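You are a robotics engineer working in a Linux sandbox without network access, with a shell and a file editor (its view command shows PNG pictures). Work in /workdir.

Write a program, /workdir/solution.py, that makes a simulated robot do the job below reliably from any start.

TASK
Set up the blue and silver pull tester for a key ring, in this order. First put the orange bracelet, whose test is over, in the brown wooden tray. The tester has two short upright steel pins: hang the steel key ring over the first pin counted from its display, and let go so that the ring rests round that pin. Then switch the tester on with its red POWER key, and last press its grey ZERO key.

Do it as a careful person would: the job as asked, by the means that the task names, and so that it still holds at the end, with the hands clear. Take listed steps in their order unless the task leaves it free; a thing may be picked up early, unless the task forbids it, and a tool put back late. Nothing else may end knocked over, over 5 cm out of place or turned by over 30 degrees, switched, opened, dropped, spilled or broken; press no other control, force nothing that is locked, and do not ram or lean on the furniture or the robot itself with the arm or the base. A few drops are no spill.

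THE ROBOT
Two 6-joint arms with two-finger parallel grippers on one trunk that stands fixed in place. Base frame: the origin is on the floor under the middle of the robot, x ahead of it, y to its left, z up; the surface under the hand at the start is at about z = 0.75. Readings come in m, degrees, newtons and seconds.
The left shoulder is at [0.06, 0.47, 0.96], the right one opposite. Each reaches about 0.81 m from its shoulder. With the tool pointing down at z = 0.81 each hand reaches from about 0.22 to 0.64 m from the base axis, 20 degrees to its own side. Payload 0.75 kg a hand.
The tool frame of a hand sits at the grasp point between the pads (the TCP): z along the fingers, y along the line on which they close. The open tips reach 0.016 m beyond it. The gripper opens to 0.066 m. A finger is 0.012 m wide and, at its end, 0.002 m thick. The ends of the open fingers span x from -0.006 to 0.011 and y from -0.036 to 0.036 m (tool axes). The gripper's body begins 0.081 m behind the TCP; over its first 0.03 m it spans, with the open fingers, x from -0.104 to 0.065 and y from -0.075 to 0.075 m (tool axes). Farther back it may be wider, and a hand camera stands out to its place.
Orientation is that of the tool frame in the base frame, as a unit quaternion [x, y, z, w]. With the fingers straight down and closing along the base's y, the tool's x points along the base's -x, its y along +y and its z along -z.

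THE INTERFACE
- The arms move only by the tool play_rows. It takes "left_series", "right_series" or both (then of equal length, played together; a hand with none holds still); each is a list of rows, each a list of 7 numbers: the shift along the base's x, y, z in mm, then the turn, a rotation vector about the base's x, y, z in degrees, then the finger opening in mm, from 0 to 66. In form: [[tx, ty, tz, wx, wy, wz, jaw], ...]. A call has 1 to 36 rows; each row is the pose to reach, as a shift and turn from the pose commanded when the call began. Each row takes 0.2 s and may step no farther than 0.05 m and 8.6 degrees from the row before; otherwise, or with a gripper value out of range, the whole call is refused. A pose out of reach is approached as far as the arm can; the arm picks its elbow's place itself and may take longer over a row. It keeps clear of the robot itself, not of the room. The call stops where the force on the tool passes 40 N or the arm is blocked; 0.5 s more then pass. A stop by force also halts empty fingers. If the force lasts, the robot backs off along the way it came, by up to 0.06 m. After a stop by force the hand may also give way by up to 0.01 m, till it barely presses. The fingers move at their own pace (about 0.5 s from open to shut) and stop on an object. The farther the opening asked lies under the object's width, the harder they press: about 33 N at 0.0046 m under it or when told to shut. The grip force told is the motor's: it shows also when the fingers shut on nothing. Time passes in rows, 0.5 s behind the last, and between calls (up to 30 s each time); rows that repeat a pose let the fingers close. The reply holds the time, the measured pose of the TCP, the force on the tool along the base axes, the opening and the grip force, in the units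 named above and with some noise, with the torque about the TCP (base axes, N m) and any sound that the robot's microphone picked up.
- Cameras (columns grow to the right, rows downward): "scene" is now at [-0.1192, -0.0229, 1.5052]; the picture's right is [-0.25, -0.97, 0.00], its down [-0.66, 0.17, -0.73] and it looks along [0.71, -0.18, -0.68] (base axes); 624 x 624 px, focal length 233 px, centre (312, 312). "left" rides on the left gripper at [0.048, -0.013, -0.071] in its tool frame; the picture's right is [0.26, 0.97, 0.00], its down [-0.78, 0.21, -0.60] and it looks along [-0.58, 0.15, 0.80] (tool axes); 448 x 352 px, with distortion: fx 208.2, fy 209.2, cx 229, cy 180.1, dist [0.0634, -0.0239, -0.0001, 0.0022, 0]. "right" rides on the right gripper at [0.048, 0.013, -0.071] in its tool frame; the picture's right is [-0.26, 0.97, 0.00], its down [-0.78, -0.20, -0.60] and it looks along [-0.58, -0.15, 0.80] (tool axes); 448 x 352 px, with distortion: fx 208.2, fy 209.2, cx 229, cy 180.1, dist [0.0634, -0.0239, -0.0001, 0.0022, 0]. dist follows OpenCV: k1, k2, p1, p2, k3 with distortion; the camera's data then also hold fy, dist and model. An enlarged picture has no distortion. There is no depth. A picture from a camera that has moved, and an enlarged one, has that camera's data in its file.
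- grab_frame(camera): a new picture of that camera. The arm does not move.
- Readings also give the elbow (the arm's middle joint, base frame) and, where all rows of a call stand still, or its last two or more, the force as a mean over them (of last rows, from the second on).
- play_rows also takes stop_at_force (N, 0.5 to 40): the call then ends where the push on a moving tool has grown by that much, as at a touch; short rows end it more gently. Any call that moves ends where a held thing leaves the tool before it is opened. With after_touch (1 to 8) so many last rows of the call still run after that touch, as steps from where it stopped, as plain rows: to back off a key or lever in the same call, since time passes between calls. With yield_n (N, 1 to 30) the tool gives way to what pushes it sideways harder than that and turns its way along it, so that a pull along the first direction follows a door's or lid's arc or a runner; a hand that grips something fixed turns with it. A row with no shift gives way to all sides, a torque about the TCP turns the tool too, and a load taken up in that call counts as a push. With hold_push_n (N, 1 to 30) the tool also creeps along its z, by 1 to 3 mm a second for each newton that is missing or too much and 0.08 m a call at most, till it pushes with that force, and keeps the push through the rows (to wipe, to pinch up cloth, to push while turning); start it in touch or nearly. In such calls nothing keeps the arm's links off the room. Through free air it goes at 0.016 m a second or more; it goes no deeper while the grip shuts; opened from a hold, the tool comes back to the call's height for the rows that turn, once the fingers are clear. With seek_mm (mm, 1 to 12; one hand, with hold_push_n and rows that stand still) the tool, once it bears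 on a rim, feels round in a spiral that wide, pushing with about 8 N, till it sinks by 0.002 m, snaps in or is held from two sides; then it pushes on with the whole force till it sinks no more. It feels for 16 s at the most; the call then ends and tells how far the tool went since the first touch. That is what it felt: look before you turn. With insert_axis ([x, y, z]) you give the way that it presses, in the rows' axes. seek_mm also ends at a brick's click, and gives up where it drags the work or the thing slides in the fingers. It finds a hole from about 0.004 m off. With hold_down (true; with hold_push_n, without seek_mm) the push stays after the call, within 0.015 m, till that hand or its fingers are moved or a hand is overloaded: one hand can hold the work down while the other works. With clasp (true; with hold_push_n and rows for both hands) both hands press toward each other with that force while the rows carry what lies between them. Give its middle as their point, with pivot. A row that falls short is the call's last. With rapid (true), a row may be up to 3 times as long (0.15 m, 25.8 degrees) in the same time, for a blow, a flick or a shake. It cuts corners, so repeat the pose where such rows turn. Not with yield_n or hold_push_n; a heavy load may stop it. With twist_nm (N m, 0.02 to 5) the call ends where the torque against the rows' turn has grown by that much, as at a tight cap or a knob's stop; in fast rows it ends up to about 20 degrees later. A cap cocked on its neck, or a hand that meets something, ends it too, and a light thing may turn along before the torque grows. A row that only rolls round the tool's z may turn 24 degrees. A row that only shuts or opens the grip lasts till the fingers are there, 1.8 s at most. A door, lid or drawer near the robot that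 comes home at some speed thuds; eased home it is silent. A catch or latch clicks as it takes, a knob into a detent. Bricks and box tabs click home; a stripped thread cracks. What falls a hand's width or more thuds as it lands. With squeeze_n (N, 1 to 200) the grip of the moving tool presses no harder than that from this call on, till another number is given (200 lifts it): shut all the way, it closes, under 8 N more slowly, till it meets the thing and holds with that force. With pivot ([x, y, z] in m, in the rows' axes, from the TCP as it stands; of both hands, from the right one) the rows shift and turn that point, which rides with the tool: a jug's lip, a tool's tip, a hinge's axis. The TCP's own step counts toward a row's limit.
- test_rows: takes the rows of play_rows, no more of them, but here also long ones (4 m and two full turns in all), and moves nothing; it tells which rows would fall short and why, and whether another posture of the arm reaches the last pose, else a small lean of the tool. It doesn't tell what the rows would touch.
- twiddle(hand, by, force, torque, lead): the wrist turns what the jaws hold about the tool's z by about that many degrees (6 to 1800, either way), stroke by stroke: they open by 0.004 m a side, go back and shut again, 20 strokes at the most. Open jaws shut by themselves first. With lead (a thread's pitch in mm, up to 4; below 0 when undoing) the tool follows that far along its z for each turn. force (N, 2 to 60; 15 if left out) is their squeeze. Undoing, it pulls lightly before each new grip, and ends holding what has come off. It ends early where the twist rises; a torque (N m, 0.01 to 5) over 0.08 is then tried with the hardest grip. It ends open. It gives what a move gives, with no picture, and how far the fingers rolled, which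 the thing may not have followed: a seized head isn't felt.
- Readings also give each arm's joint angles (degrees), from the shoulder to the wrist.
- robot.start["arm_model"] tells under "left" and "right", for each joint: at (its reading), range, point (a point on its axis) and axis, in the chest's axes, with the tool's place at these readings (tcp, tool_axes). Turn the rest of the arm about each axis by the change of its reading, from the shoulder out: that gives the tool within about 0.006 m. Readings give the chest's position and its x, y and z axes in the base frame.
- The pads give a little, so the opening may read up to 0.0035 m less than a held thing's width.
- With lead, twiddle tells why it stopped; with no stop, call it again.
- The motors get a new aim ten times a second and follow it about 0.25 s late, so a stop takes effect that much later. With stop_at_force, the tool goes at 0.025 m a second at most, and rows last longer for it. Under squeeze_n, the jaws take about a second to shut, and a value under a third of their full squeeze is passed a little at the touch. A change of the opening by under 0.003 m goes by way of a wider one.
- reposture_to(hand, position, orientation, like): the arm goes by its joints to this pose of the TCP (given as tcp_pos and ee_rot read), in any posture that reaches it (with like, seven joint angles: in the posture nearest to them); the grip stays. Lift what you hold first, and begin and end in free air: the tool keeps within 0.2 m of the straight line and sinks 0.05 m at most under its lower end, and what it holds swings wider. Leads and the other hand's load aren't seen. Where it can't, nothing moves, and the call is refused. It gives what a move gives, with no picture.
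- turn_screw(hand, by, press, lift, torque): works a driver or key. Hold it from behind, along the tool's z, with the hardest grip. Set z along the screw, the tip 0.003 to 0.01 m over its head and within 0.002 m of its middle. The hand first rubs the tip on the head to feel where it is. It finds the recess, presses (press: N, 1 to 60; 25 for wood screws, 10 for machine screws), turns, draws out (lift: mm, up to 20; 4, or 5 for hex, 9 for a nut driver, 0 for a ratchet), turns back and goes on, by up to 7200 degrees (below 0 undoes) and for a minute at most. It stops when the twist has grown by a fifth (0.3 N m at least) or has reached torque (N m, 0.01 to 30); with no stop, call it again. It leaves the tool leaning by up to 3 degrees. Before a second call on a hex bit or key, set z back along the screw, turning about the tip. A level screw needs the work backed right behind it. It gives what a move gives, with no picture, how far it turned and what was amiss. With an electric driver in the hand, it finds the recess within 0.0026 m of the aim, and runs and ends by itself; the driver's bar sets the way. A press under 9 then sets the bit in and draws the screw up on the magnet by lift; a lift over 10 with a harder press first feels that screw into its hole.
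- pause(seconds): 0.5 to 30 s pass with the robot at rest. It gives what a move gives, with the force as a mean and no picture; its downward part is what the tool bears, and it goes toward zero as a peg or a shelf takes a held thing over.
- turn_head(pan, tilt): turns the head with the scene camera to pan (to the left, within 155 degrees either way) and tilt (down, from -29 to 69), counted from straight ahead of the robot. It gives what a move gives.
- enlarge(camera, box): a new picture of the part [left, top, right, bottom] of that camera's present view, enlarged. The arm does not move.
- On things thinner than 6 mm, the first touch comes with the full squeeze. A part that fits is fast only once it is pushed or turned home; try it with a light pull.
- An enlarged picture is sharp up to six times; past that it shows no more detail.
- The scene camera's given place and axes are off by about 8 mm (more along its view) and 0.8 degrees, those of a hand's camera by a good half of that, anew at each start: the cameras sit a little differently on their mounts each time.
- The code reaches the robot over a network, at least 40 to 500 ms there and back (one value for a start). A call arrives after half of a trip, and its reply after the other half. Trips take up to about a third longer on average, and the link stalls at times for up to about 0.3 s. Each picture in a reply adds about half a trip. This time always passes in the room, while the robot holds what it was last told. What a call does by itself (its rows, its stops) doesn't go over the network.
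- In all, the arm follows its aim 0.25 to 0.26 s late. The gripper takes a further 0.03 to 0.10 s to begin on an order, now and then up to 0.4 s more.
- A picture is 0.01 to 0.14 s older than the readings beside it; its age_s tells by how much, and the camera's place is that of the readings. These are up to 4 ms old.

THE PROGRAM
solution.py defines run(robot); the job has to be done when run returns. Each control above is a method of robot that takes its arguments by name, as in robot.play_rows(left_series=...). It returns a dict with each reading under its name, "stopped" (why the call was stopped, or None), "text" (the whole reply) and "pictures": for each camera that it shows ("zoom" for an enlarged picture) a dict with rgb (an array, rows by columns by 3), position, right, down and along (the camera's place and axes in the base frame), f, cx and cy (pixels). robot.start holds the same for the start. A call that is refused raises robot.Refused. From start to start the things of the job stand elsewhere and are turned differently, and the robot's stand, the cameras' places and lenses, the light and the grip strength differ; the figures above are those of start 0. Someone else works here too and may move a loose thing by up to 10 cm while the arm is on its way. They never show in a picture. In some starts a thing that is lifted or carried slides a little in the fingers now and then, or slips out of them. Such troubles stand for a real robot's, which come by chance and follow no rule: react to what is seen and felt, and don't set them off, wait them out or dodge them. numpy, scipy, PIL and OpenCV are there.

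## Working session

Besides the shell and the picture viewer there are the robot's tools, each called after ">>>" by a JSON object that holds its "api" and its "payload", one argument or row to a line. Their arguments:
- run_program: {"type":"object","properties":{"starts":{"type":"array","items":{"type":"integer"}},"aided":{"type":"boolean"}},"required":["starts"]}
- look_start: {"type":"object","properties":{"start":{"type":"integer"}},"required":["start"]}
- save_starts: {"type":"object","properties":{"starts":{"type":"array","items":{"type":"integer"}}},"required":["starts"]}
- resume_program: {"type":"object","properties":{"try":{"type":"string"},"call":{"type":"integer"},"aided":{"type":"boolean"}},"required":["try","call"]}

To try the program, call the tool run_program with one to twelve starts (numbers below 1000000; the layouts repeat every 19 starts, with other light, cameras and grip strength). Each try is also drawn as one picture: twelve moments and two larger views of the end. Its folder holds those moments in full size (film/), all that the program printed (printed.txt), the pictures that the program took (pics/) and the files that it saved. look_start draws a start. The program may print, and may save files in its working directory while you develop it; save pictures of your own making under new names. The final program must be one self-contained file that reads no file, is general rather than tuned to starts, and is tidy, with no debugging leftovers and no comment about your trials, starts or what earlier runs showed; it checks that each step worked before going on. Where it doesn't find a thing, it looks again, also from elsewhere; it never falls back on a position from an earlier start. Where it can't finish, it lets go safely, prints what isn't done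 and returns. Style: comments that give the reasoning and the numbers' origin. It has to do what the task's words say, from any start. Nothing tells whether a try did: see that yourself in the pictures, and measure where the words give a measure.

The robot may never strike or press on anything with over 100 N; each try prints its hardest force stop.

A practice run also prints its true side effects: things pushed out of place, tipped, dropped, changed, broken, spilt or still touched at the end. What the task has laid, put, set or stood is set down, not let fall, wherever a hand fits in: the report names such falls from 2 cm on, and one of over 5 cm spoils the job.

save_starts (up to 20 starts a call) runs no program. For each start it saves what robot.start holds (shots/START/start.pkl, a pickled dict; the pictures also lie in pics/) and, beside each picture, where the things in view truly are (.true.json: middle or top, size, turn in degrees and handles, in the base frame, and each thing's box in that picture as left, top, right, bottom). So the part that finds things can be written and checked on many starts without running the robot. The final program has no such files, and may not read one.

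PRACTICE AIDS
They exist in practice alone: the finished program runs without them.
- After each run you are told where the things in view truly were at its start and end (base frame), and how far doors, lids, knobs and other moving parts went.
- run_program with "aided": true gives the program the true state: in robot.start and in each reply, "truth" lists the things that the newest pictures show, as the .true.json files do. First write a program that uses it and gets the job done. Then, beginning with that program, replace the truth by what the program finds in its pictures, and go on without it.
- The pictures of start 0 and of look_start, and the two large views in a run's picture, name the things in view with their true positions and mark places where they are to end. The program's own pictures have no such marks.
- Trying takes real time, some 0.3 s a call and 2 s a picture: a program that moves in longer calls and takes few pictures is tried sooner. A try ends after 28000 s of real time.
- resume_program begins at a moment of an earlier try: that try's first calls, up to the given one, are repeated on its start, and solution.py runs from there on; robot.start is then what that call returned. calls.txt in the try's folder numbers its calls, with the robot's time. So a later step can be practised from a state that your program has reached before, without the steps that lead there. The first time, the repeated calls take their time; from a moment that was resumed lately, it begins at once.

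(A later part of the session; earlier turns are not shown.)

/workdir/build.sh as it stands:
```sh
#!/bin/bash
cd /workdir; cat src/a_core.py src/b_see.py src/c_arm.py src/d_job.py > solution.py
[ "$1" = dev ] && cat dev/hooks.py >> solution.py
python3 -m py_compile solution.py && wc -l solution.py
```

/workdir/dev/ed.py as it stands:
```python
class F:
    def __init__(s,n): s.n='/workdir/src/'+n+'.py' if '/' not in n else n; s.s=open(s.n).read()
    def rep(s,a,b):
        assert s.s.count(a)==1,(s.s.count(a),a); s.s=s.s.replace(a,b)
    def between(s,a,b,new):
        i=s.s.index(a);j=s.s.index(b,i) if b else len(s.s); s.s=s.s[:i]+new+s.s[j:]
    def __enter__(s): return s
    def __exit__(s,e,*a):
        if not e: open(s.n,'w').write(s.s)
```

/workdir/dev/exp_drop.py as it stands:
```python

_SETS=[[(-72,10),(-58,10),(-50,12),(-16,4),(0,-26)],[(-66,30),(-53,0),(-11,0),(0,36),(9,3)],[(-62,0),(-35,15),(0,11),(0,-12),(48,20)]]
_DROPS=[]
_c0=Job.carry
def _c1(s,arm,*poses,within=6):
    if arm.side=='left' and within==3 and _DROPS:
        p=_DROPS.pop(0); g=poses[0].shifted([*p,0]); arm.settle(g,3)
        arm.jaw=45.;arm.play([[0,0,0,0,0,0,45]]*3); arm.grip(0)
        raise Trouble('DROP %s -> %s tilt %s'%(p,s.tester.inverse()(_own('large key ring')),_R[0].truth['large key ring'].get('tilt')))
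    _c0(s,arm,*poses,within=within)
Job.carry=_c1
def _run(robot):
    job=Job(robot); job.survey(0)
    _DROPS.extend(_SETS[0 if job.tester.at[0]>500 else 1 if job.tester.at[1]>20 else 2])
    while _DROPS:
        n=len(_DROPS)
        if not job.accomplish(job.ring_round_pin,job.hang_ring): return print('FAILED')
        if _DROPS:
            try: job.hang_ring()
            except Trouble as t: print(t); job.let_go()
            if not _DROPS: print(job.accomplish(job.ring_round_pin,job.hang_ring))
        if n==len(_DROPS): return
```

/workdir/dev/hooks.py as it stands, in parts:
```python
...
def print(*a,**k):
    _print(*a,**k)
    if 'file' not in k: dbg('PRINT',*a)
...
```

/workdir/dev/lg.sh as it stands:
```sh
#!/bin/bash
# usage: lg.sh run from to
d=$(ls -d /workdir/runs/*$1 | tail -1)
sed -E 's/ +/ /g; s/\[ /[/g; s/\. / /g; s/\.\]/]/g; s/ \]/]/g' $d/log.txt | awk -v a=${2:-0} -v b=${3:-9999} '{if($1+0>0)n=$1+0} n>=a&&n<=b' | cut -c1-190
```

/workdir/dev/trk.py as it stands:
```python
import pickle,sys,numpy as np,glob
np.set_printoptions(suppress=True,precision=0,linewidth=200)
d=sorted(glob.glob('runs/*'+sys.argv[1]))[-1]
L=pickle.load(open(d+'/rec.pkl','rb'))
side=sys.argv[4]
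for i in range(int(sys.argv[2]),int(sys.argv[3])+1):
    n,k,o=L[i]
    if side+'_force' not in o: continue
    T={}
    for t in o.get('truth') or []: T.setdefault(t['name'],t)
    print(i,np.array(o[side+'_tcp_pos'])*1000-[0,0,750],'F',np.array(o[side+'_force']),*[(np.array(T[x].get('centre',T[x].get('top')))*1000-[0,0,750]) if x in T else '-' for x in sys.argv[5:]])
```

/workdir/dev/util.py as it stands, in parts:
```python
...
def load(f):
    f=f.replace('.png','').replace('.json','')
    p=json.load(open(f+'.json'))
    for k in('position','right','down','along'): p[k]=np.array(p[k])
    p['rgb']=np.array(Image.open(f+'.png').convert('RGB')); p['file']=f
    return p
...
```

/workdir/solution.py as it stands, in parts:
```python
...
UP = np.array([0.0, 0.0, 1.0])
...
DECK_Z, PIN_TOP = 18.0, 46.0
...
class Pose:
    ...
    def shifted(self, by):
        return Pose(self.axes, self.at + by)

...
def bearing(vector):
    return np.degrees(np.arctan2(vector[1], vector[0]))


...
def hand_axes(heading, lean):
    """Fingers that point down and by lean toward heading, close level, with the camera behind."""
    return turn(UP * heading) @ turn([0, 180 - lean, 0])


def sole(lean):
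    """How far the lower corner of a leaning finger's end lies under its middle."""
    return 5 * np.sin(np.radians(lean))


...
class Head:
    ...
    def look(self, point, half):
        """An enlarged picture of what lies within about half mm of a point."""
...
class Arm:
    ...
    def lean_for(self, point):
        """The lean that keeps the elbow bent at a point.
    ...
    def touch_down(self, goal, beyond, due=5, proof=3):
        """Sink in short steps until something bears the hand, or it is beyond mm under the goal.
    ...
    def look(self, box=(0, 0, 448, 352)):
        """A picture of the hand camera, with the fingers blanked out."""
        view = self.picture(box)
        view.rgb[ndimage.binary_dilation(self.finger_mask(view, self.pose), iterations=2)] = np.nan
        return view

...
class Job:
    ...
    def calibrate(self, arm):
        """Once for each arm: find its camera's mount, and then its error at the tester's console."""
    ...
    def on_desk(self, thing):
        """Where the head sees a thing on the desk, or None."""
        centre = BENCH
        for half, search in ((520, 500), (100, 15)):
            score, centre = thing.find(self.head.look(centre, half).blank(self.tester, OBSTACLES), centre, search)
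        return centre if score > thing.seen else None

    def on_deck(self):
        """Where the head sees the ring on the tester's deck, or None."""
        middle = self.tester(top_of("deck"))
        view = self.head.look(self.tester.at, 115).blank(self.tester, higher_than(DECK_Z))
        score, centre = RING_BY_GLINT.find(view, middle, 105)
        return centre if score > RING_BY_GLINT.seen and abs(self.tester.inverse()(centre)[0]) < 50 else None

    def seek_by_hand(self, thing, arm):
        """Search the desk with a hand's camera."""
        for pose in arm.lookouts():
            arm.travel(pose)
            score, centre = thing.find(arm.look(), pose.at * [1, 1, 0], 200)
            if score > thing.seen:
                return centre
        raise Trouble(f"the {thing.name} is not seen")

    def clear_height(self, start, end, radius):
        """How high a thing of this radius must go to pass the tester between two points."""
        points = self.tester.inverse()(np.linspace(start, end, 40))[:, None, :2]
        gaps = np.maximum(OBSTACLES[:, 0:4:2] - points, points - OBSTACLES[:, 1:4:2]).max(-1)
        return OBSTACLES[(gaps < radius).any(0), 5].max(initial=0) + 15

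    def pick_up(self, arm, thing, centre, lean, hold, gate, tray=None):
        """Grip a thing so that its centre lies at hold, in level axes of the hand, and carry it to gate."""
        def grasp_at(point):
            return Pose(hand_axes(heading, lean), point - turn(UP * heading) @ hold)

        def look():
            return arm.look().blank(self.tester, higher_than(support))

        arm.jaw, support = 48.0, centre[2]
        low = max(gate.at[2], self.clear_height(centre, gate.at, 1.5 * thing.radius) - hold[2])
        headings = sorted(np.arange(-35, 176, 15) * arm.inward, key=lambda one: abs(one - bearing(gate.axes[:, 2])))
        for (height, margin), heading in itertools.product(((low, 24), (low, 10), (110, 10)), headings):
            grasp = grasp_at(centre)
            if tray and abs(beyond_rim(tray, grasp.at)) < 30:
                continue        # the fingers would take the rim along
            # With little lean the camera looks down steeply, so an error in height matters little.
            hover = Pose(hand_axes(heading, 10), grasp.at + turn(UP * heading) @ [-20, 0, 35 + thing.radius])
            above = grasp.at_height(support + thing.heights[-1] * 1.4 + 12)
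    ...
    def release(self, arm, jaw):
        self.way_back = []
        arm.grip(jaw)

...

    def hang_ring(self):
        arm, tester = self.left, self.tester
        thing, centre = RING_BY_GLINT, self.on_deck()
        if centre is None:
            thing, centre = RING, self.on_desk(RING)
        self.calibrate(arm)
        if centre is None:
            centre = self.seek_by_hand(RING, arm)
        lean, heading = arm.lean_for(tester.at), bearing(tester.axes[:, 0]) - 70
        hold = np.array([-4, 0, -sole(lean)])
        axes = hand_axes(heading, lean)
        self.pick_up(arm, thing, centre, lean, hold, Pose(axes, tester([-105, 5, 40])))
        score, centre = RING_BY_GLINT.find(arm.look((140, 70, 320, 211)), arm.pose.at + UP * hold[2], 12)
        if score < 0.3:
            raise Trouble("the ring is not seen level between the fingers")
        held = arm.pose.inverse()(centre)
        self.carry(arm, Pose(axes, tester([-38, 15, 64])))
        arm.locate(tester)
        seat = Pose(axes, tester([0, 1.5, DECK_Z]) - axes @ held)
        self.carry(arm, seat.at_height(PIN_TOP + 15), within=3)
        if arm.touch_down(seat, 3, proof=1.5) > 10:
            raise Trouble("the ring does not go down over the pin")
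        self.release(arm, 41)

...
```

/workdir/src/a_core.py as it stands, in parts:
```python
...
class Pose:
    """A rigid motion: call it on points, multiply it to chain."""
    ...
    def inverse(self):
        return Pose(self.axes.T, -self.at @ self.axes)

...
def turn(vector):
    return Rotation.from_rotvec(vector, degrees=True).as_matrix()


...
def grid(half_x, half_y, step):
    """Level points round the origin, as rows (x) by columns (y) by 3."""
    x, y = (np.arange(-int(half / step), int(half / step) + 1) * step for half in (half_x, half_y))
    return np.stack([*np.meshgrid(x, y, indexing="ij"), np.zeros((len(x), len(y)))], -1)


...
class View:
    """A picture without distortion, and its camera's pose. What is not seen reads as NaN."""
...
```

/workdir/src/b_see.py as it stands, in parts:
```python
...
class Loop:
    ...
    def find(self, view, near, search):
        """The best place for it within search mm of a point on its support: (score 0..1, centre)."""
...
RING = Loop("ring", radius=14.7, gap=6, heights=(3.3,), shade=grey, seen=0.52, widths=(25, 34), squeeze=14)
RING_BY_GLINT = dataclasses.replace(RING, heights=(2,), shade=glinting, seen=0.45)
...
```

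```bash
cd /workdir && cat > dev/lean.py <<'E'
import sys; sys.path.insert(0,'dev')
from spot import *
for d in sorted(glob.glob('runs/0[12]*')):
    try: F=pickle.load(open(d+'/finds.pkl','rb'))
    except Exception: continue
    for f in F:
        if f['name']!='ring' or 'tester' not in f: continue
        t=Pose(*f['tester']); p=t.inverse()(f['true'])
        if 45<abs(p[0])<80 and p[2]<25: print(d,f['call'],f['glint'],f['search'],p,'%.2f'%f['res'][0],t.inverse()(f['res'][1]))
E
python3 dev/lean.py
```

```text
runs/013_start5 100 True 105 [-79.  37.   2.] 0.60 [-94.  35.  18.]
runs/013_start5 101 True 105 [-79.  37.   2.] 0.60 [-94.  35.  18.]
runs/013_start5 103 False 15 [-79.  37.   2.] 0.73 [-80.  37.   0.]
runs/013_start5 108 False 22 [-79.  37.   2.] 0.72 [-79.  36.   0.]
runs/013_start5 118 True 10 [-79.  37.   2.] 0.62 [-80.  36.   1.]
runs/020_start19 58 True 105 [-67.  -3.   4.] 0.45 [-78.  -2.  18.]
runs/020_start19 59 True 105 [-67.  -3.   4.] 0.45 [-78.  -2.  18.]
runs/020_start19 61 False 15 [-67.  -3.   4.] 0.69 [-67.  -3.   0.]
runs/020_start19 66 False 22 [-67.  -3.   4.] 0.69 [-67.  -4.   0.]
runs/020_start19 77 True 10 [-67.  -3.   4.] 0.46 [-71.  -4.   5.]
runs/020_start19 92 True 10 [-67.  -3.   4.] 0.48 [-70.  -4.   3.]
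runs/020_start19 391 True 105 [61. 18. 11.] 0.37 [-0. -2. 18.]
runs/020_start19 392 True 105 [61. 18. 11.] 0.37 [-0. -2. 18.]
runs/020_start19 394 False 15 [61. 18. 11.] 0.43 [55. 21.  0.]
runs/020_start19 396 False 200 [61. 18. 11.] 0.37 [-362.   99.    0.]
runs/020_start19 398 False 200 [61. 18. 11.] 0.39 [ -2. 122.   0.]
runs/020_start19 400 False 200 [61. 18. 11.] 0.36 [-360.  204.    0.]
runs/020_start19 402 False 200 [61. 18. 11.] 0.34 [-18. 664.   0.]
runs/020_start19 408 True 105 [61. 18. 11.] 0.29 [ -17. -116.   18.]
runs/020_start19 409 True 105 [61. 18. 11.] 0.28 [ -17. -116.   18.]
runs/020_start19 411 False 15 [61. 18. 11.] 0.43 [55. 17.  0.]
runs/020_start19 413 False 200 [61. 18. 11.] 0.36 [-362.  112.    0.]
runs/020_start19 415 False 200 [61. 18. 11.] 0.40 [ -4. 122.   0.]
runs/020_start19 417 False 200 [61. 18. 11.] 0.34 [-358.  196.    0.]
runs/020_start19 419 False 200 [61. 18. 11.] 0.36 [-359.  352.    0.]
runs/020_start19 425 True 105 [61. 18. 11.] 0.30 [ 3. -6. 18.]
runs/020_start19 426 True 105 [61. 18. 11.] 0.29 [ 3. -6. 18.]
runs/020_start19 428 False 15 [61. 18. 11.] 0.43 [55. 19.  0.]
runs/020_start19 430 False 200 [61. 18. 11.] 0.36 [-364.  124.    0.]
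runs/020_start19 432 False 200 [61. 18. 11.] 0.39 [ -1. 123.   0.]
runs/020_start19 434 False 200 [61. 18. 11.] 0.37 [-360.  203.    0.]
runs/020_start19 436 False 200 [61. 18. 11.] 0.36 [-359.  354.    0.]
runs/020_start19 442 True 105 [61. 18. 11.] 0.30 [ 3. -6. 18.]
runs/020_start19 443 True 105 [61. 18. 11.] 0.30 [ 3. -6. 18.]
runs/020_start19 445 False 15 [61. 18. 11.] 0.43 [55. 19.  0.]
runs/020_start19 447 False 200 [61. 18. 11.] 0.37 [-362.  106.    0.]
runs/020_start19 449 False 200 [61. 18. 11.] 0.40 [ -4. 122.   0.]
runs/020_start19 451 False 200 [61. 18. 11.] 0.37 [-360.  208.    0.]
runs/020_start19 453 False 200 [61. 18. 11.] 0.34 [-361.  359.    0.]
runs/020_start19 459 True 105 [61. 18. 11.] 0.36 [-0. -2. 18.]
runs/020_start19 460 True 105 [61. 18. 11.] 0.36 [-0. -2. 18.]
runs/020_start19 462 False 15 [61. 18. 11.] 0.43 [55. 21.  0.]
runs/020_start19 464 False 200 [61. 18. 11.] 0.37 [-364.  111.    0.]
runs/020_start19 466 False 200 [61. 18. 11.] 0.39 [ -1. 123.   0.]
runs/020_start19 468 False 200 [61. 18. 11.] 0.37 [-360.  208.    0.]
runs/020_start19 470 False 200 [61. 18. 11.] 0.36 [-359.  354.    0.]
runs/020_start19 476 True 105 [61. 18. 11.] 0.29 [  4. -22.  18.]
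runs/020_start19 477 True 105 [61. 18. 11.] 0.29 [  4. -22.  18.]
runs/020_start19 479 False 15 [61. 18. 11.] 0.43 [55. 18.  0.]
runs/020_start19 481 False 200 [61. 18. 11.] 0.35 [-364.  107.    0.]
runs/020_start19 483 False 200 [61. 18. 11.] 0.39 [ -5. 122.   0.]
runs/020_start19 485 False 200 [61. 18. 11.] 0.37 [-358.  207.    0.]
runs/020_start19 487 False 200 [61. 18. 11.] 0.34 [-360.  351.    0.]
runs/020_start19 493 True 105 [61. 18. 11.] 0.28 [ 3. -6. 18.]
runs/020_start19 494 True 105 [61. 18. 11.] 0.27 [ 3. -6. 18.]
runs/020_start19 496 False 15 [61. 18. 11.] 0.43 [55. 18.  0.]
runs/020_start19 498 False 200 [61. 18. 11.] 0.37 [-362.  108.    0.]
runs/020_start19 500 False 200 [61. 18. 11.] 0.37 [  3. 123.   0.]
runs/020_start19 502 False 200 [61. 18. 11.] 0.36 [-358.  207.    0.]
runs/020_start19 504 False 200 [61. 18. 11.] 0.36 [-361.  358.    0.]
runs/020_start19 510 True 105 [61. 18. 11.] 0.28 [ 3. -6. 18.]
runs/020_start19 511 True 105 [61. 18. 11.] 0.27 [ 3. -6. 18.]
runs/020_start19 513 False 15 [61. 18. 11.] 0.43 [55. 18.  0.]
runs/020_start19 515 False 200 [61. 18. 11.] 0.37 [-362.  104.    0.]
runs/020_start19 517 False 200 [61. 18. 11.] 0.39 [ -4. 123.   0.]
runs/020_start19 519 False 200 [61. 18. 11.] 0.29 [-188.  492.    0.]
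runs/020_start19 521 False 200 [61. 18. 11.] 0.36 [-361.  367.    0.]
runs/020_start19 527 True 105 [61. 18. 11.] 0.35 [-0. -2. 18.]
runs/020_start21 125 True 105 [-49.  13.  20.] 0.60 [-51.  12.  18.]
runs/020_start21 126 True 105 [-49.  13.  20.] 0.60 [-51.  12.  18.]
runs/020_start21 128 False 15 [-49.  13.  20.] 0.34 [ -35. -171.    0.]
runs/020_start21 130 False 200 [-49.  13.  20.] 0.36 [-415.   27.    0.]
runs/020_start21 132 False 200 [-49.  13.  20.] 0.31 [-342.  -10.    0.]
runs/020_start21 134 False 200 [-49.  13.  20.] 0.36 [-417.  157.    0.]
runs/020_start21 136 False 200 [-49.  13.  20.] 0.30 [-347.  391.    0.]
runs/020_start21 142 True 105 [-49.  13.  20.] 0.62 [-50.  13.  18.]
runs/020_start21 143 True 105 [-49.  13.  20.] 0.62 [-50.  13.  18.]
runs/020_start21 145 False 15 [-49.  13.  20.] 0.35 [147. 286.   0.]
runs/020_start21 147 False 200 [-49.  13.  20.] 0.37 [-418.   42.    0.]
runs/020_start21 149 False 200 [-49.  13.  20.] 0.31 [-341.   -7.    0.]
runs/020_start21 151 False 200 [-49.  13.  20.] 0.36 [-417.  154.    0.]
runs/020_start21 153 False 200 [-49.  13.  20.] 0.30 [-346.  391.    0.]
runs/020_start21 159 True 105 [-49.  13.  20.] 0.61 [-50.  13.  18.]
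runs/020_start21 160 True 105 [-49.  13.  20.] 0.62 [-50.  13.  18.]
runs/020_start21 162 False 15 [-49.  13.  20.] 0.35 [147. 286.   0.]
runs/020_start21 164 False 200 [-49.  13.  20.] 0.36 [-418.   43.    0.]
runs/020_start21 166 False 200 [-49.  13.  20.] 0.31 [-342.   -8.    0.]
runs/020_start21 168 False 200 [-49.  13.  20.] 0.37 [-419.  158.    0.]
runs/020_start21 170 False 200 [-49.  13.  20.] 0.29 [-347.  391.    0.]
runs/020_start21 176 True 105 [-49.  13.  20.] 0.58 [-49.  13.  18.]
runs/020_start21 177 True 105 [-49.  13.  20.] 0.58 [-49.  13.  18.]
runs/020_start21 182 True 22 [-49.  13.  20.] 0.47 [-49.  13.  18.]
runs/020_start21 190 True 10 [-49.  13.  20.] 0.38 [-50.  14.  19.]
runs/020_start21 199 True 105 [-60.   6.  11.] 0.29 [  2. -22.  18.]
runs/020_start21 200 True 105 [-60.   6.  11.] 0.29 [  2. -22.  18.]
runs/020_start21 202 False 15 [-60.   6.  11.] 0.50 [-57.   5.   0.]
runs/020_start21 204 False 200 [-60.   6.  11.] 0.36 [-416.   37.    0.]
runs/020_start21 206 False 200 [-60.   6.  11.] 0.44 [-51.   4.   0.]
runs/020_start21 208 False 200 [-60.   6.  11.] 0.36 [-416.  145.    0.]
runs/020_start21 210 False 200 [-60.   6.  11.] 0.31 [-161.  265.    0.]
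runs/020_start21 216 True 105 [-60.   6.  11.] 0.30 [-65.   5.  18.]
runs/020_start21 217 True 105 [-60.   6.  11.] 0.31 [-65.   5.  18.]
runs/020_start21 219 False 15 [-60.   6.  11.] 0.49 [-56.   6.   0.]
runs/020_start21 221 False 200 [-60.   6.  11.] 0.34 [-418.   41.    0.]
runs/020_start21 223 False 200 [-60.   6.  11.] 0.46 [-53.   2.   0.]
runs/020_start21 225 False 200 [-60.   6.  11.] 0.36 [-34. 272.   0.]
runs/020_start21 227 False 200 [-60.   6.  11.] 0.31 [-158.  264.    0.]
runs/020_start21 233 True 105 [-60.   6.  11.] 0.30 [-65.   5.  18.]
runs/020_start21 234 True 105 [-60.   6.  11.] 0.29 [ -20. -132.   18.]
runs/020_start21 236 False 15 [-60.   6.  11.] 0.49 [-56.   7.   0.]
runs/020_start21 238 False 200 [-60.   6.  11.] 0.37 [-416.   38.    0.]
runs/020_start21 240 False 200 [-60.   6.  11.] 0.48 [-53.   4.   0.]
runs/020_start21 242 False 200 [-60.   6.  11.] 0.36 [-417.  154.    0.]
runs/020_start21 244 False 200 [-60.   6.  11.] 0.30 [-154.  257.    0.]
runs/020_start21 250 True 105 [-60.   6.  11.] 0.30 [-63.   6.  18.]
runs/020_start25 61 True 105 [-65.  31.   5.] 0.53 [-78.  30.  18.]
runs/020_start25 62 True 105 [-65.  31.   5.] 0.53 [-78.  30.  18.]
runs/020_start25 64 False 15 [-65.  31.   5.] 0.62 [-64.  31.   0.]
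runs/020_start25 69 True 105 [-65.  31.   5.] 0.50 [-77.  27.  18.]
runs/020_start25 70 True 105 [-65.  31.   5.] 0.50 [-77.  27.  18.]
runs/020_start25 72 False 15 [-65.  31.   5.] 0.62 [-64.  29.   0.]
runs/020_start25 77 True 105 [-65.  31.   5.] 0.51 [-78.  32.  18.]
runs/020_start25 78 True 105 [-65.  31.   5.] 0.51 [-78.  32.  18.]
runs/020_start25 80 False 15 [-65.  31.   5.] 0.62 [-65.  33.   0.]
runs/020_start25 85 True 105 [-65.  31.   5.] 0.53 [-78.  30.  18.]
runs/020_start25 86 True 105 [-65.  31.   5.] 0.53 [-78.  30.  18.]
runs/020_start25 88 False 15 [-65.  31.   5.] 0.62 [-64.  31.   0.]
runs/020_start25 93 True 105 [-65.  31.   5.] 0.53 [-78.  30.  18.]
runs/020_start25 94 True 105 [-65.  31.   5.] 0.53 [-78.  30.  18.]
runs/020_start25 96 False 15 [-65.  31.   5.] 0.62 [-64.  31.   0.]
runs/020_start25 101 True 105 [-65.  31.   5.] 0.48 [-77.  27.  18.]
runs/020_start25 102 True 105 [-65.  31.   5.] 0.48 [-77.  27.  18.]
runs/020_start25 104 False 15 [-65.  31.   5.] 0.62 [-64.  29.   0.]
runs/020_start25 109 True 105 [-65.  31.   5.] 0.50 [-78.  33.  18.]
runs/020_start25 110 True 105 [-65.  31.   5.] 0.50 [-78.  33.  18.]
runs/020_start25 112 False 15 [-65.  31.   5.] 0.62 [-64.  34.   0.]
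runs/020_start25 117 True 105 [-65.  31.   5.] 0.48 [-78.  30.  18.]
runs/020_start25 118 True 105 [-65.  31.   5.] 0.48 [-78.  30.  18.]
runs/020_start25 120 False 15 [-65.  31.   5.] 0.62 [-64.  31.   0.]
runs/020_start25 125 True 105 [-65.  31.   5.] 0.48 [-78.  30.  18.]
runs/020_start25 126 True 105 [-65.  31.   5.] 0.48 [-78.  30.  18.]
runs/020_start25 128 False 15 [-65.  31.   5.] 0.62 [-64.  31.   0.]
runs/020_start25 133 True 105 [-65.  31.   5.] 0.50 [-77.  27.  18.]
```

```bash
cd /workdir && PYTHONPATH=dev python3 - <<'E'
from ed import F
with F('b_see') as f:
    f.rep('''    squeeze: float      # newtons
''','''    squeeze: float      # newtons
    tilt: tuple = (0, 0, 0)     # of the plane that it lies in, as a rotation vector
''')
    f.rep("points = grid(search + pad * step, search + pad * step, step) + near","points = Pose(turn(self.tilt), near)(grid(search + pad * step, search + pad * step, step))")
E
cat > dev/lean.py <<'E'
import sys; sys.path.insert(0,'dev')
from spot import *
from multiprocessing import Pool
def mk(f):
    v=View.__new__(View); v.rgb=f['rgb'].astype(np.float32); v.pose=Pose(*f['pose']); v.focal=f['focal']; v.centre=f['centre']; return v
def one(d):
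    out=[]
    try: F=pickle.load(open(d+'/finds.pkl','rb'))
    except Exception: return out
    n=0
    for f in F:
        if f['name']!='ring' or 'tester' not in f: continue
        t=Pose(*f['tester']); p=t.inverse()(f['true'])
        lean=55<abs(p[0])<70 and p[2]<15
        if not (f['search']==105 or (lean and f['call'] in (206,223,240))): continue
        n+=1
        if n>4 and not (lean and f['call'] in (199,216,233,206,223,240,391,408,425,58,61)): continue
        r=[]
        s=1 if p[0]>50 else -1
        for base in (RING,RING_BY_GLINT):
          for a in (36,42):
            sc,c=dataclasses.replace(base,tilt=t.axes@[0,s*a,0],heights=(2,)).find(mk(f),t([s*61,0,9]),90)
            r+=['%.2f'%sc,t.inverse()(c)]
        out.append(' '.join(map(str,[d[5:],f['call'],p,'|',*r])))
    return out
with Pool(8) as P:
    for o in P.map(one,sorted(glob.glob('runs/018*')+glob.glob('runs/020*'))): print('\n'.join(o))
E
python3 dev/lean.py | sed -E 's/ +/ /g; s/\[ /[/g; s/\. / /g; s/\.\]/]/g'
```

```text
018_start19 60 [-108 20 2] | 0.71 [-97 20 -17] 0.78 [-94 20 -21] 0.49 [-98 21 -18] 0.55 [-95 21 -22]
018_start19 61 [-108 20 2] | 0.71 [-97 20 -17] 0.78 [-94 20 -21] 0.49 [-98 21 -18] 0.55 [-95 21 -22]
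018_start19 124 [2 -4 20] | 0.43 [-51 88 16] 0.43 [-52 88 17] 0.45 [-17 -2 41] 0.44 [-20 -2 46]
018_start20 66 [-269 29 2] | 0.43 [-52 85 16] 0.43 [-52 85 17] 0.29 [-15 -7 43] 0.28 [-22 57 44]
018_start20 67 [-269 29 2] | 0.43 [-52 86 16] 0.43 [-52 86 17] 0.29 [-15 -7 43] 0.27 [-22 57 44]
018_start20 105 [18 18 20] | 0.43 [-52 86 16] 0.43 [-52 86 17] 0.35 [-13 13 44] 0.36 [-17 11 48]
018_start20 106 [18 18 20] | 0.43 [-52 86 16] 0.43 [-52 86 17] 0.35 [-13 13 44] 0.36 [-17 11 48]
018_start21 63 [-260 -48 2] | 0.43 [-51 87 16] 0.43 [-52 87 17] 0.28 [-27 60 34] 0.28 [-29 59 38]
018_start21 64 [-260 -48 2] | 0.43 [-51 88 16] 0.43 [-52 88 17] 0.28 [-27 60 34] 0.28 [-25 59 42]
018_start21 126 [4 0 20] | 0.43 [-51 87 16] 0.43 [-52 87 17] 0.53 [-17 -3 41] 0.50 [-21 -3 45]

018_start23 63 [-233 -49 2] | 0.42 [-51 86 16] 0.42 [-52 86 17] 0.29 [-22 60 37] 0.30 [-25 59 41]
018_start23 64 [-233 -49 2] | 0.42 [-51 86 16] 0.42 [-52 86 17] 0.29 [-22 60 37] 0.30 [-25 59 41]
018_start23 108 [38 37 20] | 0.42 [-51 87 16] 0.42 [-52 87 17] 0.29 [-22 60 37] 0.29 [-25 59 41]
018_start23 109 [38 37 20] | 0.42 [-51 86 16] 0.42 [-52 86 17] 0.29 [-2 57 52] 0.30 [-25 59 41]
018_start25 68 [-250 31 2] | 0.42 [-51 87 16] 0.42 [-52 87 17] 0.30 [-26 62 34] 0.30 [-37 62 31]
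018_start25 69 [-250 31 2] | 0.42 [-51 85 16] 0.42 [-52 85 17] 0.30 [-26 62 34] 0.30 [-29 61 37]
018_start25 131 [3 -1 20] | 0.42 [-51 86 16] 0.42 [-52 86 17] 0.54 [-17 -2 41] 0.53 [-20 -3 46]
018_start27 63 [-140 108 2] | 0.43 [-51 86 16] 0.43 [-52 86 17] 0.31 [-14 -8 43] 0.31 [-18 -9 48]
018_start27 64 [-140 108 2] | 0.43 [-51 86 16] 0.43 [-52 86 17] 0.32 [-14 -8 43] 0.31 [-18 -9 48]
018_start27 108 [4 1 20] | 0.43 [-51 86 16] 0.43 [-52 86 17] 0.52 [-17 -4 41] 0.51 [-21 -4 45]
018_start32 71 [-162 112 2] | 0.42 [-51 87 16] 0.42 [-52 87 17] 0.28 [-18 58 40] 0.28 [-25 58 42]
018_start32 72 [-162 112 2] | 0.42 [-51 86 16] 0.42 [-52 86 17] 0.28 [-18 58 40] 0.28 [-26 58 41]
018_start32 118 [-1 -1 20] | 0.42 [-51 86 16] 0.42 [-52 86 17] 0.47 [-17 -3 41] 0.49 [-21 -4 45]
018_start34 63 [-144 -2 2] | 0.75 [-123 0 -36] 0.76 [-119 0 -43] 0.59 [-125 0 -38] 0.59 [-120 1 -44]
018_start34 64 [-144 -2 2] | 0.75 [-123 0 -36] 0.76 [-119 0 -43] 0.59 [-125 0 -38] 0.59 [-120 1 -44]
018_start34 120 [3 1 20] | 0.43 [-51 86 16] 0.43 [-52 86 17] 0.47 [-17 -1 41] 0.47 [-20 -1 46]
018_start36 64 [-303 -64 2] | 0.43 [-52 83 16] 0.43 [-52 83 17] 0.28 [-27 62 34] 0.29 [-18 -9 48]
018_start36 65 [-303 -64 2] | 0.43 [-52 86 16] 0.43 [-52 86 17] 0.28 [-27 62 34] 0.29 [-18 -9 48]
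018_start36 122 [2 -1 20] | 0.43 [-52 87 16] 0.43 [-52 87 17] 0.46 [-17 -3 41] 0.45 [-21 -3 45]
020_start19 9 [-108 20 2] | 0.71 [-97 20 -17] 0.78 [-94 20 -21] 0.48 [-98 21 -18] 0.54 [-95 21 -22]
020_start19 10 [-108 20 2] | 0.70 [-97 20 -17] 0.78 [-94 20 -21] 0.48 [-98 21 -18] 0.54 [-95 21 -22]
020_start19 58 [-67 -3 4] | 0.43 [-51 88 16] 0.43 [-52 88 17] 0.43 [-68 -2 4] 0.43 [-68 -2 3]
020_start19 59 [-67 -3 4] | 0.43 [-64 -3 7] 0.43 [-52 88 17] 0.43 [-68 -3 4] 0.43 [-68 -3 3]
020_start19 391 [61 18 11] | 0.24 [38 63 26] 0.24 [31 64 36] 0.25 [-11 62 61] 0.23 [-7 64 70]
020_start19 408 [61 18 11] | 0.24 [39 66 25] 0.24 [30 65 37] 0.28 [-12 65 62] 0.27 [-7 65 70]
020_start19 425 [61 18 11] | 0.24 [40 66 24] 0.24 [30 65 37] 0.28 [-13 64 62] 0.27 [-6 64 69]
020_start21 9 [-260 -48 2] | 0.43 [-51 83 16] 0.43 [-52 83 17] 0.28 [-27 60 34] 0.28 [-30 59 37]
020_start21 10 [-260 -48 2] | 0.43 [-51 80 16] 0.43 [-52 80 17] 0.28 [-27 60 34] 0.28 [-30 59 37]
020_start21 45 [-96 -16 2] | 0.45 [-88 -15 -10] 0.48 [-86 -14 -14] 0.40 [-89 -14 -11] 0.45 [-87 -14 -14]
020_start21 46 [-96 -16 2] | 0.45 [-88 -15 -10] 0.48 [-86 -14 -14] 0.40 [-89 -15 -11] 0.45 [-87 -14 -14]
020_start21 199 [-60 6 11] | 0.42 [-52 89 16] 0.42 [-53 89 16] 0.44 [-62 4 8] 0.44 [-62 4 8]
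020_start21 206 [-60 6 11] | 0.44 [-56 3 13] 0.44 [-57 3 13] 0.33 [-54 7 14] 0.34 [-55 7 15]
020_start21 216 [-60 6 11] | 0.42 [-51 86 16] 0.42 [-52 86 17] 0.41 [-61 6 9] 0.41 [-61 7 9]
020_start21 223 [-60 6 11] | 0.42 [-57 2 12] 0.42 [-57 2 13] 0.34 [-55 7 14] 0.34 [-55 7 14]
020_start21 233 [-60 6 11] | 0.42 [-51 86 16] 0.42 [-52 86 17] 0.40 [-61 6 9] 0.40 [-61 7 9]
020_start21 240 [-60 6 11] | 0.43 [-57 4 12] 0.43 [-57 4 12] 0.33 [-54 8 14] 0.33 [-55 8 15]
020_start25 9 [-250 31 2] | 0.43 [-51 87 16] 0.43 [-52 87 17] 0.31 [-36 63 27] 0.30 [-37 62 31]
020_start25 10 [-250 31 2] | 0.43 [-51 86 16] 0.43 [-52 86 17] 0.31 [-36 63 27] 0.31 [-37 62 30]
020_start25 61 [-65 31 5] | 0.43 [-51 87 16] 0.43 [-52 87 17] 0.36 [-67 31 4] 0.36 [-67 31 4]
020_start25 62 [-65 31 5] | 0.43 [-51 87 16] 0.43 [-52 87 17] 0.36 [-67 31 4] 0.36 [-67 31 4]
```

```bash
cd /workdir && dev/lg.sh 020_start21 177 197 | grep -v "manages False" | cut -c1-170; python3 dev/trk.py 020_start21 188 196 left "large key ring"
```

```text
177 find ring 0.58 [471.8 112.9 18] err [-0.4 0.4] rel [-49.7 71.4]
178 manages True -70 [473.2 109.2 32.8]
179 move l [466.3 128 120] err [-2 5 -10.1] [0.3 0.9 0.1] Fz -0.1 w 48.2 q [36 35 75 11 62 -32] 
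180 move l [466.3 128 69] err [1 -0.1 2.3] [-0.2 -0.2 -0.3] Fz 6.9 w 48.2 q [37 38 77 11 55 -33] obj [16.1 -0.8 -51.3] tilt 0
181 move l [466.3 128 69] err [0.1 -0.8 -0.4] [0 -0.3 -0.4] Fz 5.6 w 48.2 q [37 38 77 11 55 -33] obj [15.7 0.1 -48.6] tilt 0
182 find ring 0.47 [472.3 112.9 18] err [0.1 0.4] rel [0.5 0]
183 move l [473.7 109.2 32.8] err [-0.8 2 -2] [0.4 0.3 0.6] Fz 4.2 w 48.2 q [37 42 78 15 46 -35] obj [-1.5 -0.2 -10.8] tilt 0
184 move l [473.7 109.2 26.2] err [-1.1 -0 -0.1] [-0.2 0.3 -0.1] Fz 4.9 w 48.2 q [37 43 78 16 46 -37] obj [-3.4 0.7 -6.1] tilt 0
185 move l [473.7 109.2 23.4] err [0.7 -1.1 1] [-0.3 0 -0] Fz 4.3 w 48.2 q [37 43 78 16 45 -36] obj [-5 -0.5 -4.4] tilt 0
186 move l [473.7 109.2 22.3] err [0.2 0.6 -1.5] [0.1 -0.4 -0.2] Fz 4.3 w 48.2 q [37 43 78 15 44 -36] obj [-3.2 -0.6 -0.8] tilt 0
187 move l [473.7 109.2 18.8] err [0.1 0.5 2.1] [0.1 -0.1 0.1] Fz 4.3 w 48.2 q [37 43 78 15 45 -36] obj [-3.2 -0.4 -0.9] tilt 0
188 push 2.0 [474.5 109.4 20.8] Fz 6.1 obj [-3.8 -1 -0.8] tilt 0
189 push 2.0 [474.8 109.3 20.7] Fz 8.8 obj [-4 -1.2 -0.7] tilt 0
189 touch_down 1.4 [474.8 109.3 20.7]
190 find ring 0.38 [470.9 114 19.4] err [-1.2 1.5] rel [-2.5 1]
191 grip (0,) w 28.1 [479.4 108.6 20.9] Fz 7.3 obj [2.1 0 -0.9] tilt 2
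 STOPPED 192 stopped in row 3 (left hand): the held thing left the tool; the commanded pose is now the measured one
PRINT Trouble: stopped in row 3 (left hand): the held thing left the tool; the commanded pose is now the measured one
194 move l [470.3 108.3 120] err [-0.3 0.9 -11.6] [0.8 0.9 0.2] Fz -9.1 w 0.0 q [37 36 73 13 59 -33] 
195 move l [297.4 557.2 299.9] err [1.5 -2 15.9] [0.7 -1.3 -0.2] Fz -9.7 w 0.0 q [-20 -19 106 4 91 -17] 
188 [481. 106.  41.] F [-18.  13.   6.] [476. 106.  20.]
189 [481. 106.  41.] F [-17.  14.   9.] [476. 106.  20.]
191 [486. 106.  41.] F [-4.  3.  7.] [484. 100.  20.]
192 [475. 105.  52.] F [-9.  7.  3.] [465.  99.  11.]
193 [476. 104.  52.] F [-11.   9.   1.] [465.  99.  11.]
194 [475. 104. 128.] F [-2.  1. -9.] [465.  99.  11.]
195 [315. 548. 333.] F [ -3.  -3. -10.] [465.  99.  11.]
196 [315. 548. 333.] F [-3. -2. -8.] [465.  99.  11.]
```

```bash
cd /workdir && PYTHONPATH=dev python3 - <<'E'
from ed import F
with F('d_job') as f:
    f.rep("abs(self.tester.inverse()(centre)[0]) < 50 else None","abs(self.tester.inverse()(centre)[0]) < 55 else None")
    f.rep('''        """Search the desk with a hand's camera."""
''','''        """Search the desk with a hand's camera."""
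        self.calibrate(arm)
''')
    f.between("    def hang_ring(self):","        lean, heading = arm.lean_for(tester.at)",'''    def find_ring(self):
        """The ring as it looks where it lies, and its centre. One that has slipped may be on the tester."""
        centre = self.on_deck()
        if centre is not None:
            return RING_BY_GLINT, centre
        centre = self.on_desk(RING)
        if centre is not None:
            return RING, centre
        # Between the desk and the deck's front edge, a ring of 29 mm leans by asin(18 / 29).
        leaning = dataclasses.replace(RING_BY_GLINT, tilt=self.tester.axes @ [0, -38, 0], seen=0.33)
        front = self.tester([-61, 0, DECK_Z / 2])
        score, centre = leaning.find(self.head.look(front, 115), front, 90)
        if score > leaning.seen and 0 < centre[2] < DECK_Z:
            return leaning, centre
        return RING, self.seek_by_hand(RING, self.left)

    def lay_flat(self, ring, centre):
        """Take a ring that is propped up by the tester, and lay it on the open desk before it."""
        arm, lean = self.left, 30       # so that the fingers' backs pass the console
        hold = -sole(lean) * UP
        seat = Pose(hand_axes(bearing(self.tester.axes[:, 0]), lean), self.tester([-110, 5, 0]) - hold)
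        self.pick_up(arm, ring, centre, lean, hold, seat.shifted(UP * 20))
        arm.touch_down(seat, 3, due=12, proof=1.5)
        self.release(arm, 48)

    def hang_ring(self):
        arm, tester = self.left, self.tester
        thing, centre = self.find_ring()
        self.calibrate(arm)
        if thing is not RING_BY_GLINT and self.highest(centre, centre, RING.radius) > 0:
            self.lay_flat(thing, centre)
            return
''')
    f.rep('''    def clear_height(self, start, end, radius):
        """How high a thing of this radius must go to pass the tester between two points."""''','''    def highest(self, start, end, radius):
        """The tester's greatest height within a radius of the line between two points."""''')
    f.rep(".max(initial=0) + 15",".max(initial=0)")
    f.rep("self.clear_height(centre, gate.at, 1.5 * thing.radius) - hold[2]","self.highest(centre, gate.at, 1.5 * thing.radius) + 15 - hold[2]")
E
sed -i '1s/.*/_SETS=[[(-66,30),(-55,10),(-50,12),(-54,-20)],[(-66,30),(-53,0),(-56,20),(-70,-10)],[(-54,0),(-57,15),(-64,45),(-52,25)]]/' dev/exp_drop.py
./build.sh dev; cat dev/exp_drop.py >> solution.py
```

```text
1115 solution.py
```

>>> {"api": "run_program", "payload": {
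  "starts": [21,25,19],
  "aided": true
}}

```text
start 21: the program ran to its end; ended at 505 s after 345 calls; force stops 0; side effects: none; picture: runs/021_start21/film.png
truly, at the start (base frame, m): orange bracelet middle [0.263, -0.217, 0.759], turned 136.0 degrees; wooden tray top [0.715, -0.28, 0.754], turned -90.0 degrees; tester pins top [0.525, 0.08, 0.768], turned -90.0 degrees; tester power key middle [0.501, 0.202, 0.798], slid to -0.0 (shut 0.0, open 0.002); tester zero key middle [0.501, 0.17, 0.798], slid to -0.0 (shut 0.0, open 0.002); counter clear key middle [0.506, -0.164, 0.787], slid to -0.0 (shut 0.0, open 0.002); counter add key middle [0.506, -0.196, 0.787], slid to -0.0 (shut 0.0, open 0.002); tally counter middle [0.52, -0.18, 0.767], turned -90.0 degrees; tester slide middle [0.525, -0.003, 0.789], slid to -0.0 (shut 0.0, open 0.045); fuser plunger middle [0.6, 0.33, 0.886], slid to -0.0 (shut 0.0, open 0.022); black buckle middle [0.528, -0.316, 0.754], turned -20.0 degrees; blue zip pull middle [0.485, 0.388, 0.754], turned -85.0 degrees; tan zip pull middle [0.64, -0.287, 0.759], turned -96.0 degrees
truly, at the end (base frame, m): orange bracelet middle [0.263, -0.217, 0.759], turned 136.0 degrees; wooden tray top [0.715, -0.28, 0.754], turned -90.0 degrees; large key ring middle [0.527, 0.094, 0.77], turned 44.0 degrees; tester pins top [0.525, 0.08, 0.768], turned -90.0 degrees; tester power key middle [0.501, 0.202, 0.798], slid to -0.0 (shut 0.0, open 0.002); tester zero key middle [0.501, 0.17, 0.798], slid to -0.0 (shut 0.0, open 0.002); length of olive paracord middle [0.478, -0.643, 0.752]; length of olive paracord middle [0.466, -0.663, 0.752]; order card middle [0.31, 0.7, 0.75], turned -86.0 degrees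; rubber stamp middle [0.5, 0.64, 0.789], turned -80.0 degrees; length of olive paracord middle [0.53, -0.604, 0.752]; lighter button middle [0.348, -0.786, 0.755], slid to -0.0 (shut 0.0, open 0.004); yellow lighter middle [0.313, -0.795, 0.756], turned -177.0 degrees; fuser power key middle [0.57, 0.475, 0.792], slid to -0.0 (shut 0.0, open 0.002); blue zip pull middle [0.485, 0.388, 0.754], turned -85.0 degrees; fuser plunger middle [0.6, 0.33, 0.886], slid to -0.0 (shut 0.0, open 0.022)
truly, parts that move: tester power key slides from 0 (shut) to 2 (open) mm: -0 at the start, -0 to -0 on the way, -0 at the end; tester zero key slides from 0 (shut) to 2 (open) mm: -0 at the start, -0 to -0 on the way, -0 at the end; counter clear key slides from 0 (shut) to 2 (open) mm: -0 at the start, -0 to -0 on the way, -0 at the end; counter add key slides from 0 (shut) to 2 (open) mm: -0 at the start, -0 to -0 on the way, -0 at the end; tester slide slides from 0 (shut) to 45 (open) mm: -0 at the start, -0 to -0 on the way, -0 at the end; fuser plunger slides from 0 (shut) to 22 (open) mm: -0 at the start, -0 to -0 on the way, -0 at the end; fuser power key slides from 0 (shut) to 2 (open) mm: -0 at the start, -0 to -0 on the way, -0 at the end; jig slider slides from 0 (shut) to 80 (open) mm: 0 at the start, 0 to 0 on the way, 0 at the end
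Trouble: DROP (-72, 10) -> [-68.  12.   4.] tilt 10
Trouble: stopped in row 4 (left hand): the held thing left the tool; the commanded pose is now the measured one
Trouble: DROP (-58, 10) -> [-111.    4.    2.] tilt 180
Trouble: DROP (-50, 12) -> [-48.  14.  20.] tilt 180
Trouble: DROP (-16, 4) -> [-34.  15.  20.] tilt 0
Trouble: DROP (0, -26) -> [  0. -26.  20.] tilt 0
Trouble: stopped in row 6 (left hand): the held thing left the tool; the commanded pose is now the measured one

start 25: the program ran to its end; ended at 489 s after 393 calls; force stops 0; side effects: none; picture: runs/021_start25/film.png
truly, at the start (base frame, m): orange bracelet middle [0.246, -0.1, 0.759], turned 127.0 degrees; wooden tray top [0.665, -0.33, 0.754], turned -90.0 degrees; tester pins top [0.475, 0.03, 0.768], turned -90.0 degrees; tester power key middle [0.451, 0.152, 0.798], slid to -0.0 (shut 0.0, open 0.002); tester zero key middle [0.451, 0.12, 0.798], slid to -0.0 (shut 0.0, open 0.002); tester slide middle [0.475, -0.053, 0.789], slid to -0.0 (shut 0.0, open 0.045); counter clear key middle [0.456, -0.214, 0.787], slid to -0.0 (shut 0.0, open 0.002); counter add key middle [0.456, -0.246, 0.787], slid to -0.0 (shut 0.0, open 0.002); tally counter middle [0.47, -0.23, 0.767], turned -90.0 degrees; fuser plunger middle [0.55, 0.28, 0.886], slid to -0.0 (shut 0.0, open 0.022); jig slider middle [0.635, -0.05, 0.783], slid to 0.0 (shut 0.0, open 0.08); black buckle middle [0.478, -0.366, 0.754], turned -20.0 degrees; bracelet jig middle [0.635, -0.03, 0.784], turned -90.0 degrees; black buckle tongue middle [0.472, -0.382, 0.754], turned -20.0 degrees; blue zip pull middle [0.435, 0.338, 0.754], turned -85.0 degrees; tan zip pull middle [0.59, -0.337, 0.759],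 turned -96.0 degrees
truly, at the end (base frame, m): orange bracelet middle [0.246, -0.1, 0.759], turned 127.0 degrees; wooden tray top [0.665, -0.33, 0.754], turned -90.0 degrees; large key ring middle [0.443, 0.046, 0.77], turned -13.0 degrees; tester pins top [0.475, 0.03, 0.768], turned -90.0 degrees; tester power key middle [0.451, 0.152, 0.798], slid to -0.0 (shut 0.0, open 0.002); tester zero key middle [0.451, 0.12, 0.798], slid to -0.0 (shut 0.0, open 0.002); rubber stamp middle [0.45, 0.59, 0.789], turned -80.0 degrees; order card middle [0.26, 0.65, 0.75], turned -86.0 degrees; length of olive paracord middle [0.428, -0.693, 0.752]; length of olive paracord middle [0.416, -0.713, 0.752]; length of olive paracord middle [0.479, -0.655, 0.752]; ink pad middle [0.38, 0.73, 0.757], turned -90.0 degrees; fuser power key middle [0.52, 0.425, 0.792], slid to -0.0 (shut 0.0, open 0.002); red bead middle [0.636, 0.647, 0.897], turned -90.0 degrees; black buckle tongue middle [0.472, -0.382, 0.754], turned -20.0 degrees; length of olive paracord middle [0.537, -0.607, 0.752]
truly, parts that move: tester power key slides from 0 (shut) to 2 (open) mm: -0 at the start, -0 to -0 on the way, -0 at the end; tester zero key slides from 0 (shut) to 2 (open) mm: -0 at the start, -0 to -0 on the way, -0 at the end; tester slide slides from 0 (shut) to 45 (open) mm: -0 at the start, -0 to -0 on the way, -0 at the end; counter clear key slides from 0 (shut) to 2 (open) mm: -0 at the start, -0 to -0 on the way, -0 at the end; counter add key slides from 0 (shut) to 2 (open) mm: -0 at the start, -0 to -0 on the way, -0 at the end; fuser plunger slides from 0 (shut) to 22 (open) mm: -0 at the start, -0 to -0 on the way, -0 at the end; jig slider slides from 0 (shut) to 80 (open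) mm: 0 at the start, 0 to 0 on the way, 0 at the end; fuser power key slides from 0 (shut) to 2 (open) mm: -0 at the start, -0 to -0 on the way, -0 at the end
Trouble: stopped in row 3 (left hand): the held thing left the tool; the commanded pose is now the measured one
Trouble: the fingers do not get down beside the ring
Trouble: DROP (-66, 30) -> [-69.  29.   4.] tilt 10
Trouble: stopped in row 4 (left hand): the held thing left the tool; the commanded pose is now the measured one
Trouble: stopped in row 4 (left hand): the held thing left the tool; the commanded pose is now the measured one
Trouble: stopped in row 4 (left hand): the held thing left the tool; the commanded pose is now the measured one
Trouble: stopped in row 4 (left hand): the held thing left the tool; the commanded pose is now the measured one
Trouble: DROP (-53, 0) -> [-66.   1.   4.] tilt 11
Trouble: DROP (-11, 0) -> [-32.   3.  20.] tilt 180
FAILED

start 19: the program ran to its end; ended at 364 s after 244 calls; force stops 0; side effects: none; picture: runs/021_start19/film.png
truly, at the start (base frame, m): orange bracelet middle [0.328, -0.331, 0.759], turned -5.0 degrees; wooden tray top [0.665, -0.38, 0.754], turned -90.0 degrees; large key ring middle [0.367, 0.013, 0.752], turned 179.0 degrees; tester pins top [0.475, -0.02, 0.768], turned -90.0 degrees; tester power key middle [0.451, 0.102, 0.798], slid to -0.0 (shut 0.0, open 0.002); tester zero key middle [0.451, 0.07, 0.798], slid to -0.0 (shut 0.0, open 0.002); counter clear key middle [0.456, -0.264, 0.787], slid to -0.0 (shut 0.0, open 0.002); counter add key middle [0.456, -0.296, 0.787], slid to -0.0 (shut 0.0, open 0.002); tester slide middle [0.475, -0.103, 0.789], slid to -0.0 (shut 0.0, open 0.045); tally counter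 middle [0.47, -0.28, 0.767], turned -90.0 degrees; black buckle middle [0.478, -0.416, 0.754], turned -20.0 degrees; fuser plunger middle [0.55, 0.23, 0.886], slid to -0.0 (shut 0.0, open 0.022); black buckle tongue middle [0.472, -0.432, 0.754], turned -20.0 degrees; jig slider middle [0.635, -0.1, 0.783], slid to 0.0 (shut 0.0, open 0.08); tan zip pull middle [0.59, -0.387, 0.759], turned -96.0 degrees; bracelet jig middle [0.635, -0.08, 0.784], turned -90.0 degrees
truly, at the end (base frame, m): orange bracelet middle [0.328, -0.331, 0.759], turned -5.0 degrees; wooden tray top [0.665, -0.38, 0.754], turned -90.0 degrees; large key ring middle [0.441, 0.008, 0.77], turned -179.0 degrees; tester pins top [0.475, -0.02, 0.768], turned -90.0 degrees; tester power key middle [0.451, 0.102, 0.798], slid to -0.0 (shut 0.0, open 0.002); tester zero key middle [0.451, 0.07, 0.798], slid to -0.0 (shut 0.0, open 0.002); order card middle [0.26, 0.6, 0.75], turned -86.0 degrees; rubber stamp middle [0.45, 0.54, 0.789], turned -80.0 degrees; ink pad middle [0.38, 0.68, 0.757], turned -90.0 degrees; black buckle tongue middle [0.472, -0.432, 0.754], turned -20.0 degrees; red bead middle [0.636, 0.597, 0.897], turned -90.0 degrees; black buckle middle [0.478, -0.416, 0.754], turned -20.0 degrees; length of olive paracord middle [0.428, -0.743, 0.752]; length of olive paracord middle [0.479, -0.705, 0.752]; black bead middle [0.627, 0.694, 0.897], turned -90.0 degrees; length of olive paracord middle [0.416, -0.763, 0.752]
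truly, parts that move: tester power key slides from 0 (shut) to 2 (open) mm: -0 at the start, -0 to -0 on the way, -0 at the end; tester zero key slides from 0 (shut) to 2 (open) mm: -0 at the start, -0 to -0 on the way, -0 at the end; counter clear key slides from 0 (shut) to 2 (open) mm: -0 at the start, -0 to -0 on the way, -0 at the end; counter add key slides from 0 (shut) to 2 (open) mm: -0 at the start, -0 to -0 on the way, -0 at the end; tester slide slides from 0 (shut) to 45 (open) mm: -0 at the start, -0 to -0 on the way, -0 at the end; fuser plunger slides from 0 (shut) to 22 (open) mm: -0 at the start, -0 to -0 on the way, -0 at the end; jig slider slides from 0 (shut) to 80 (open) mm: 0 at the start, 0 to 0 on the way, 0 at the end; fuser power key slides from 0 (shut) to 2 (open) mm: -0 at the start, -0 to -0 on the way, -0 at the end
Trouble: DROP (-62, 0) -> [-66.  -3.   4.] tilt 12
Trouble: DROP (-35, 15) -> [-34.  15.  20.] tilt 0
Trouble: the ring is no longer where it was
Trouble: the ring is no longer where it was
Trouble: the ring is no longer where it was
Trouble: the ring is no longer where it was
Trouble: the ring is no longer where it was
Trouble: the ring is no longer where it was
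Trouble: the ring is no longer where it was
FAILED
```

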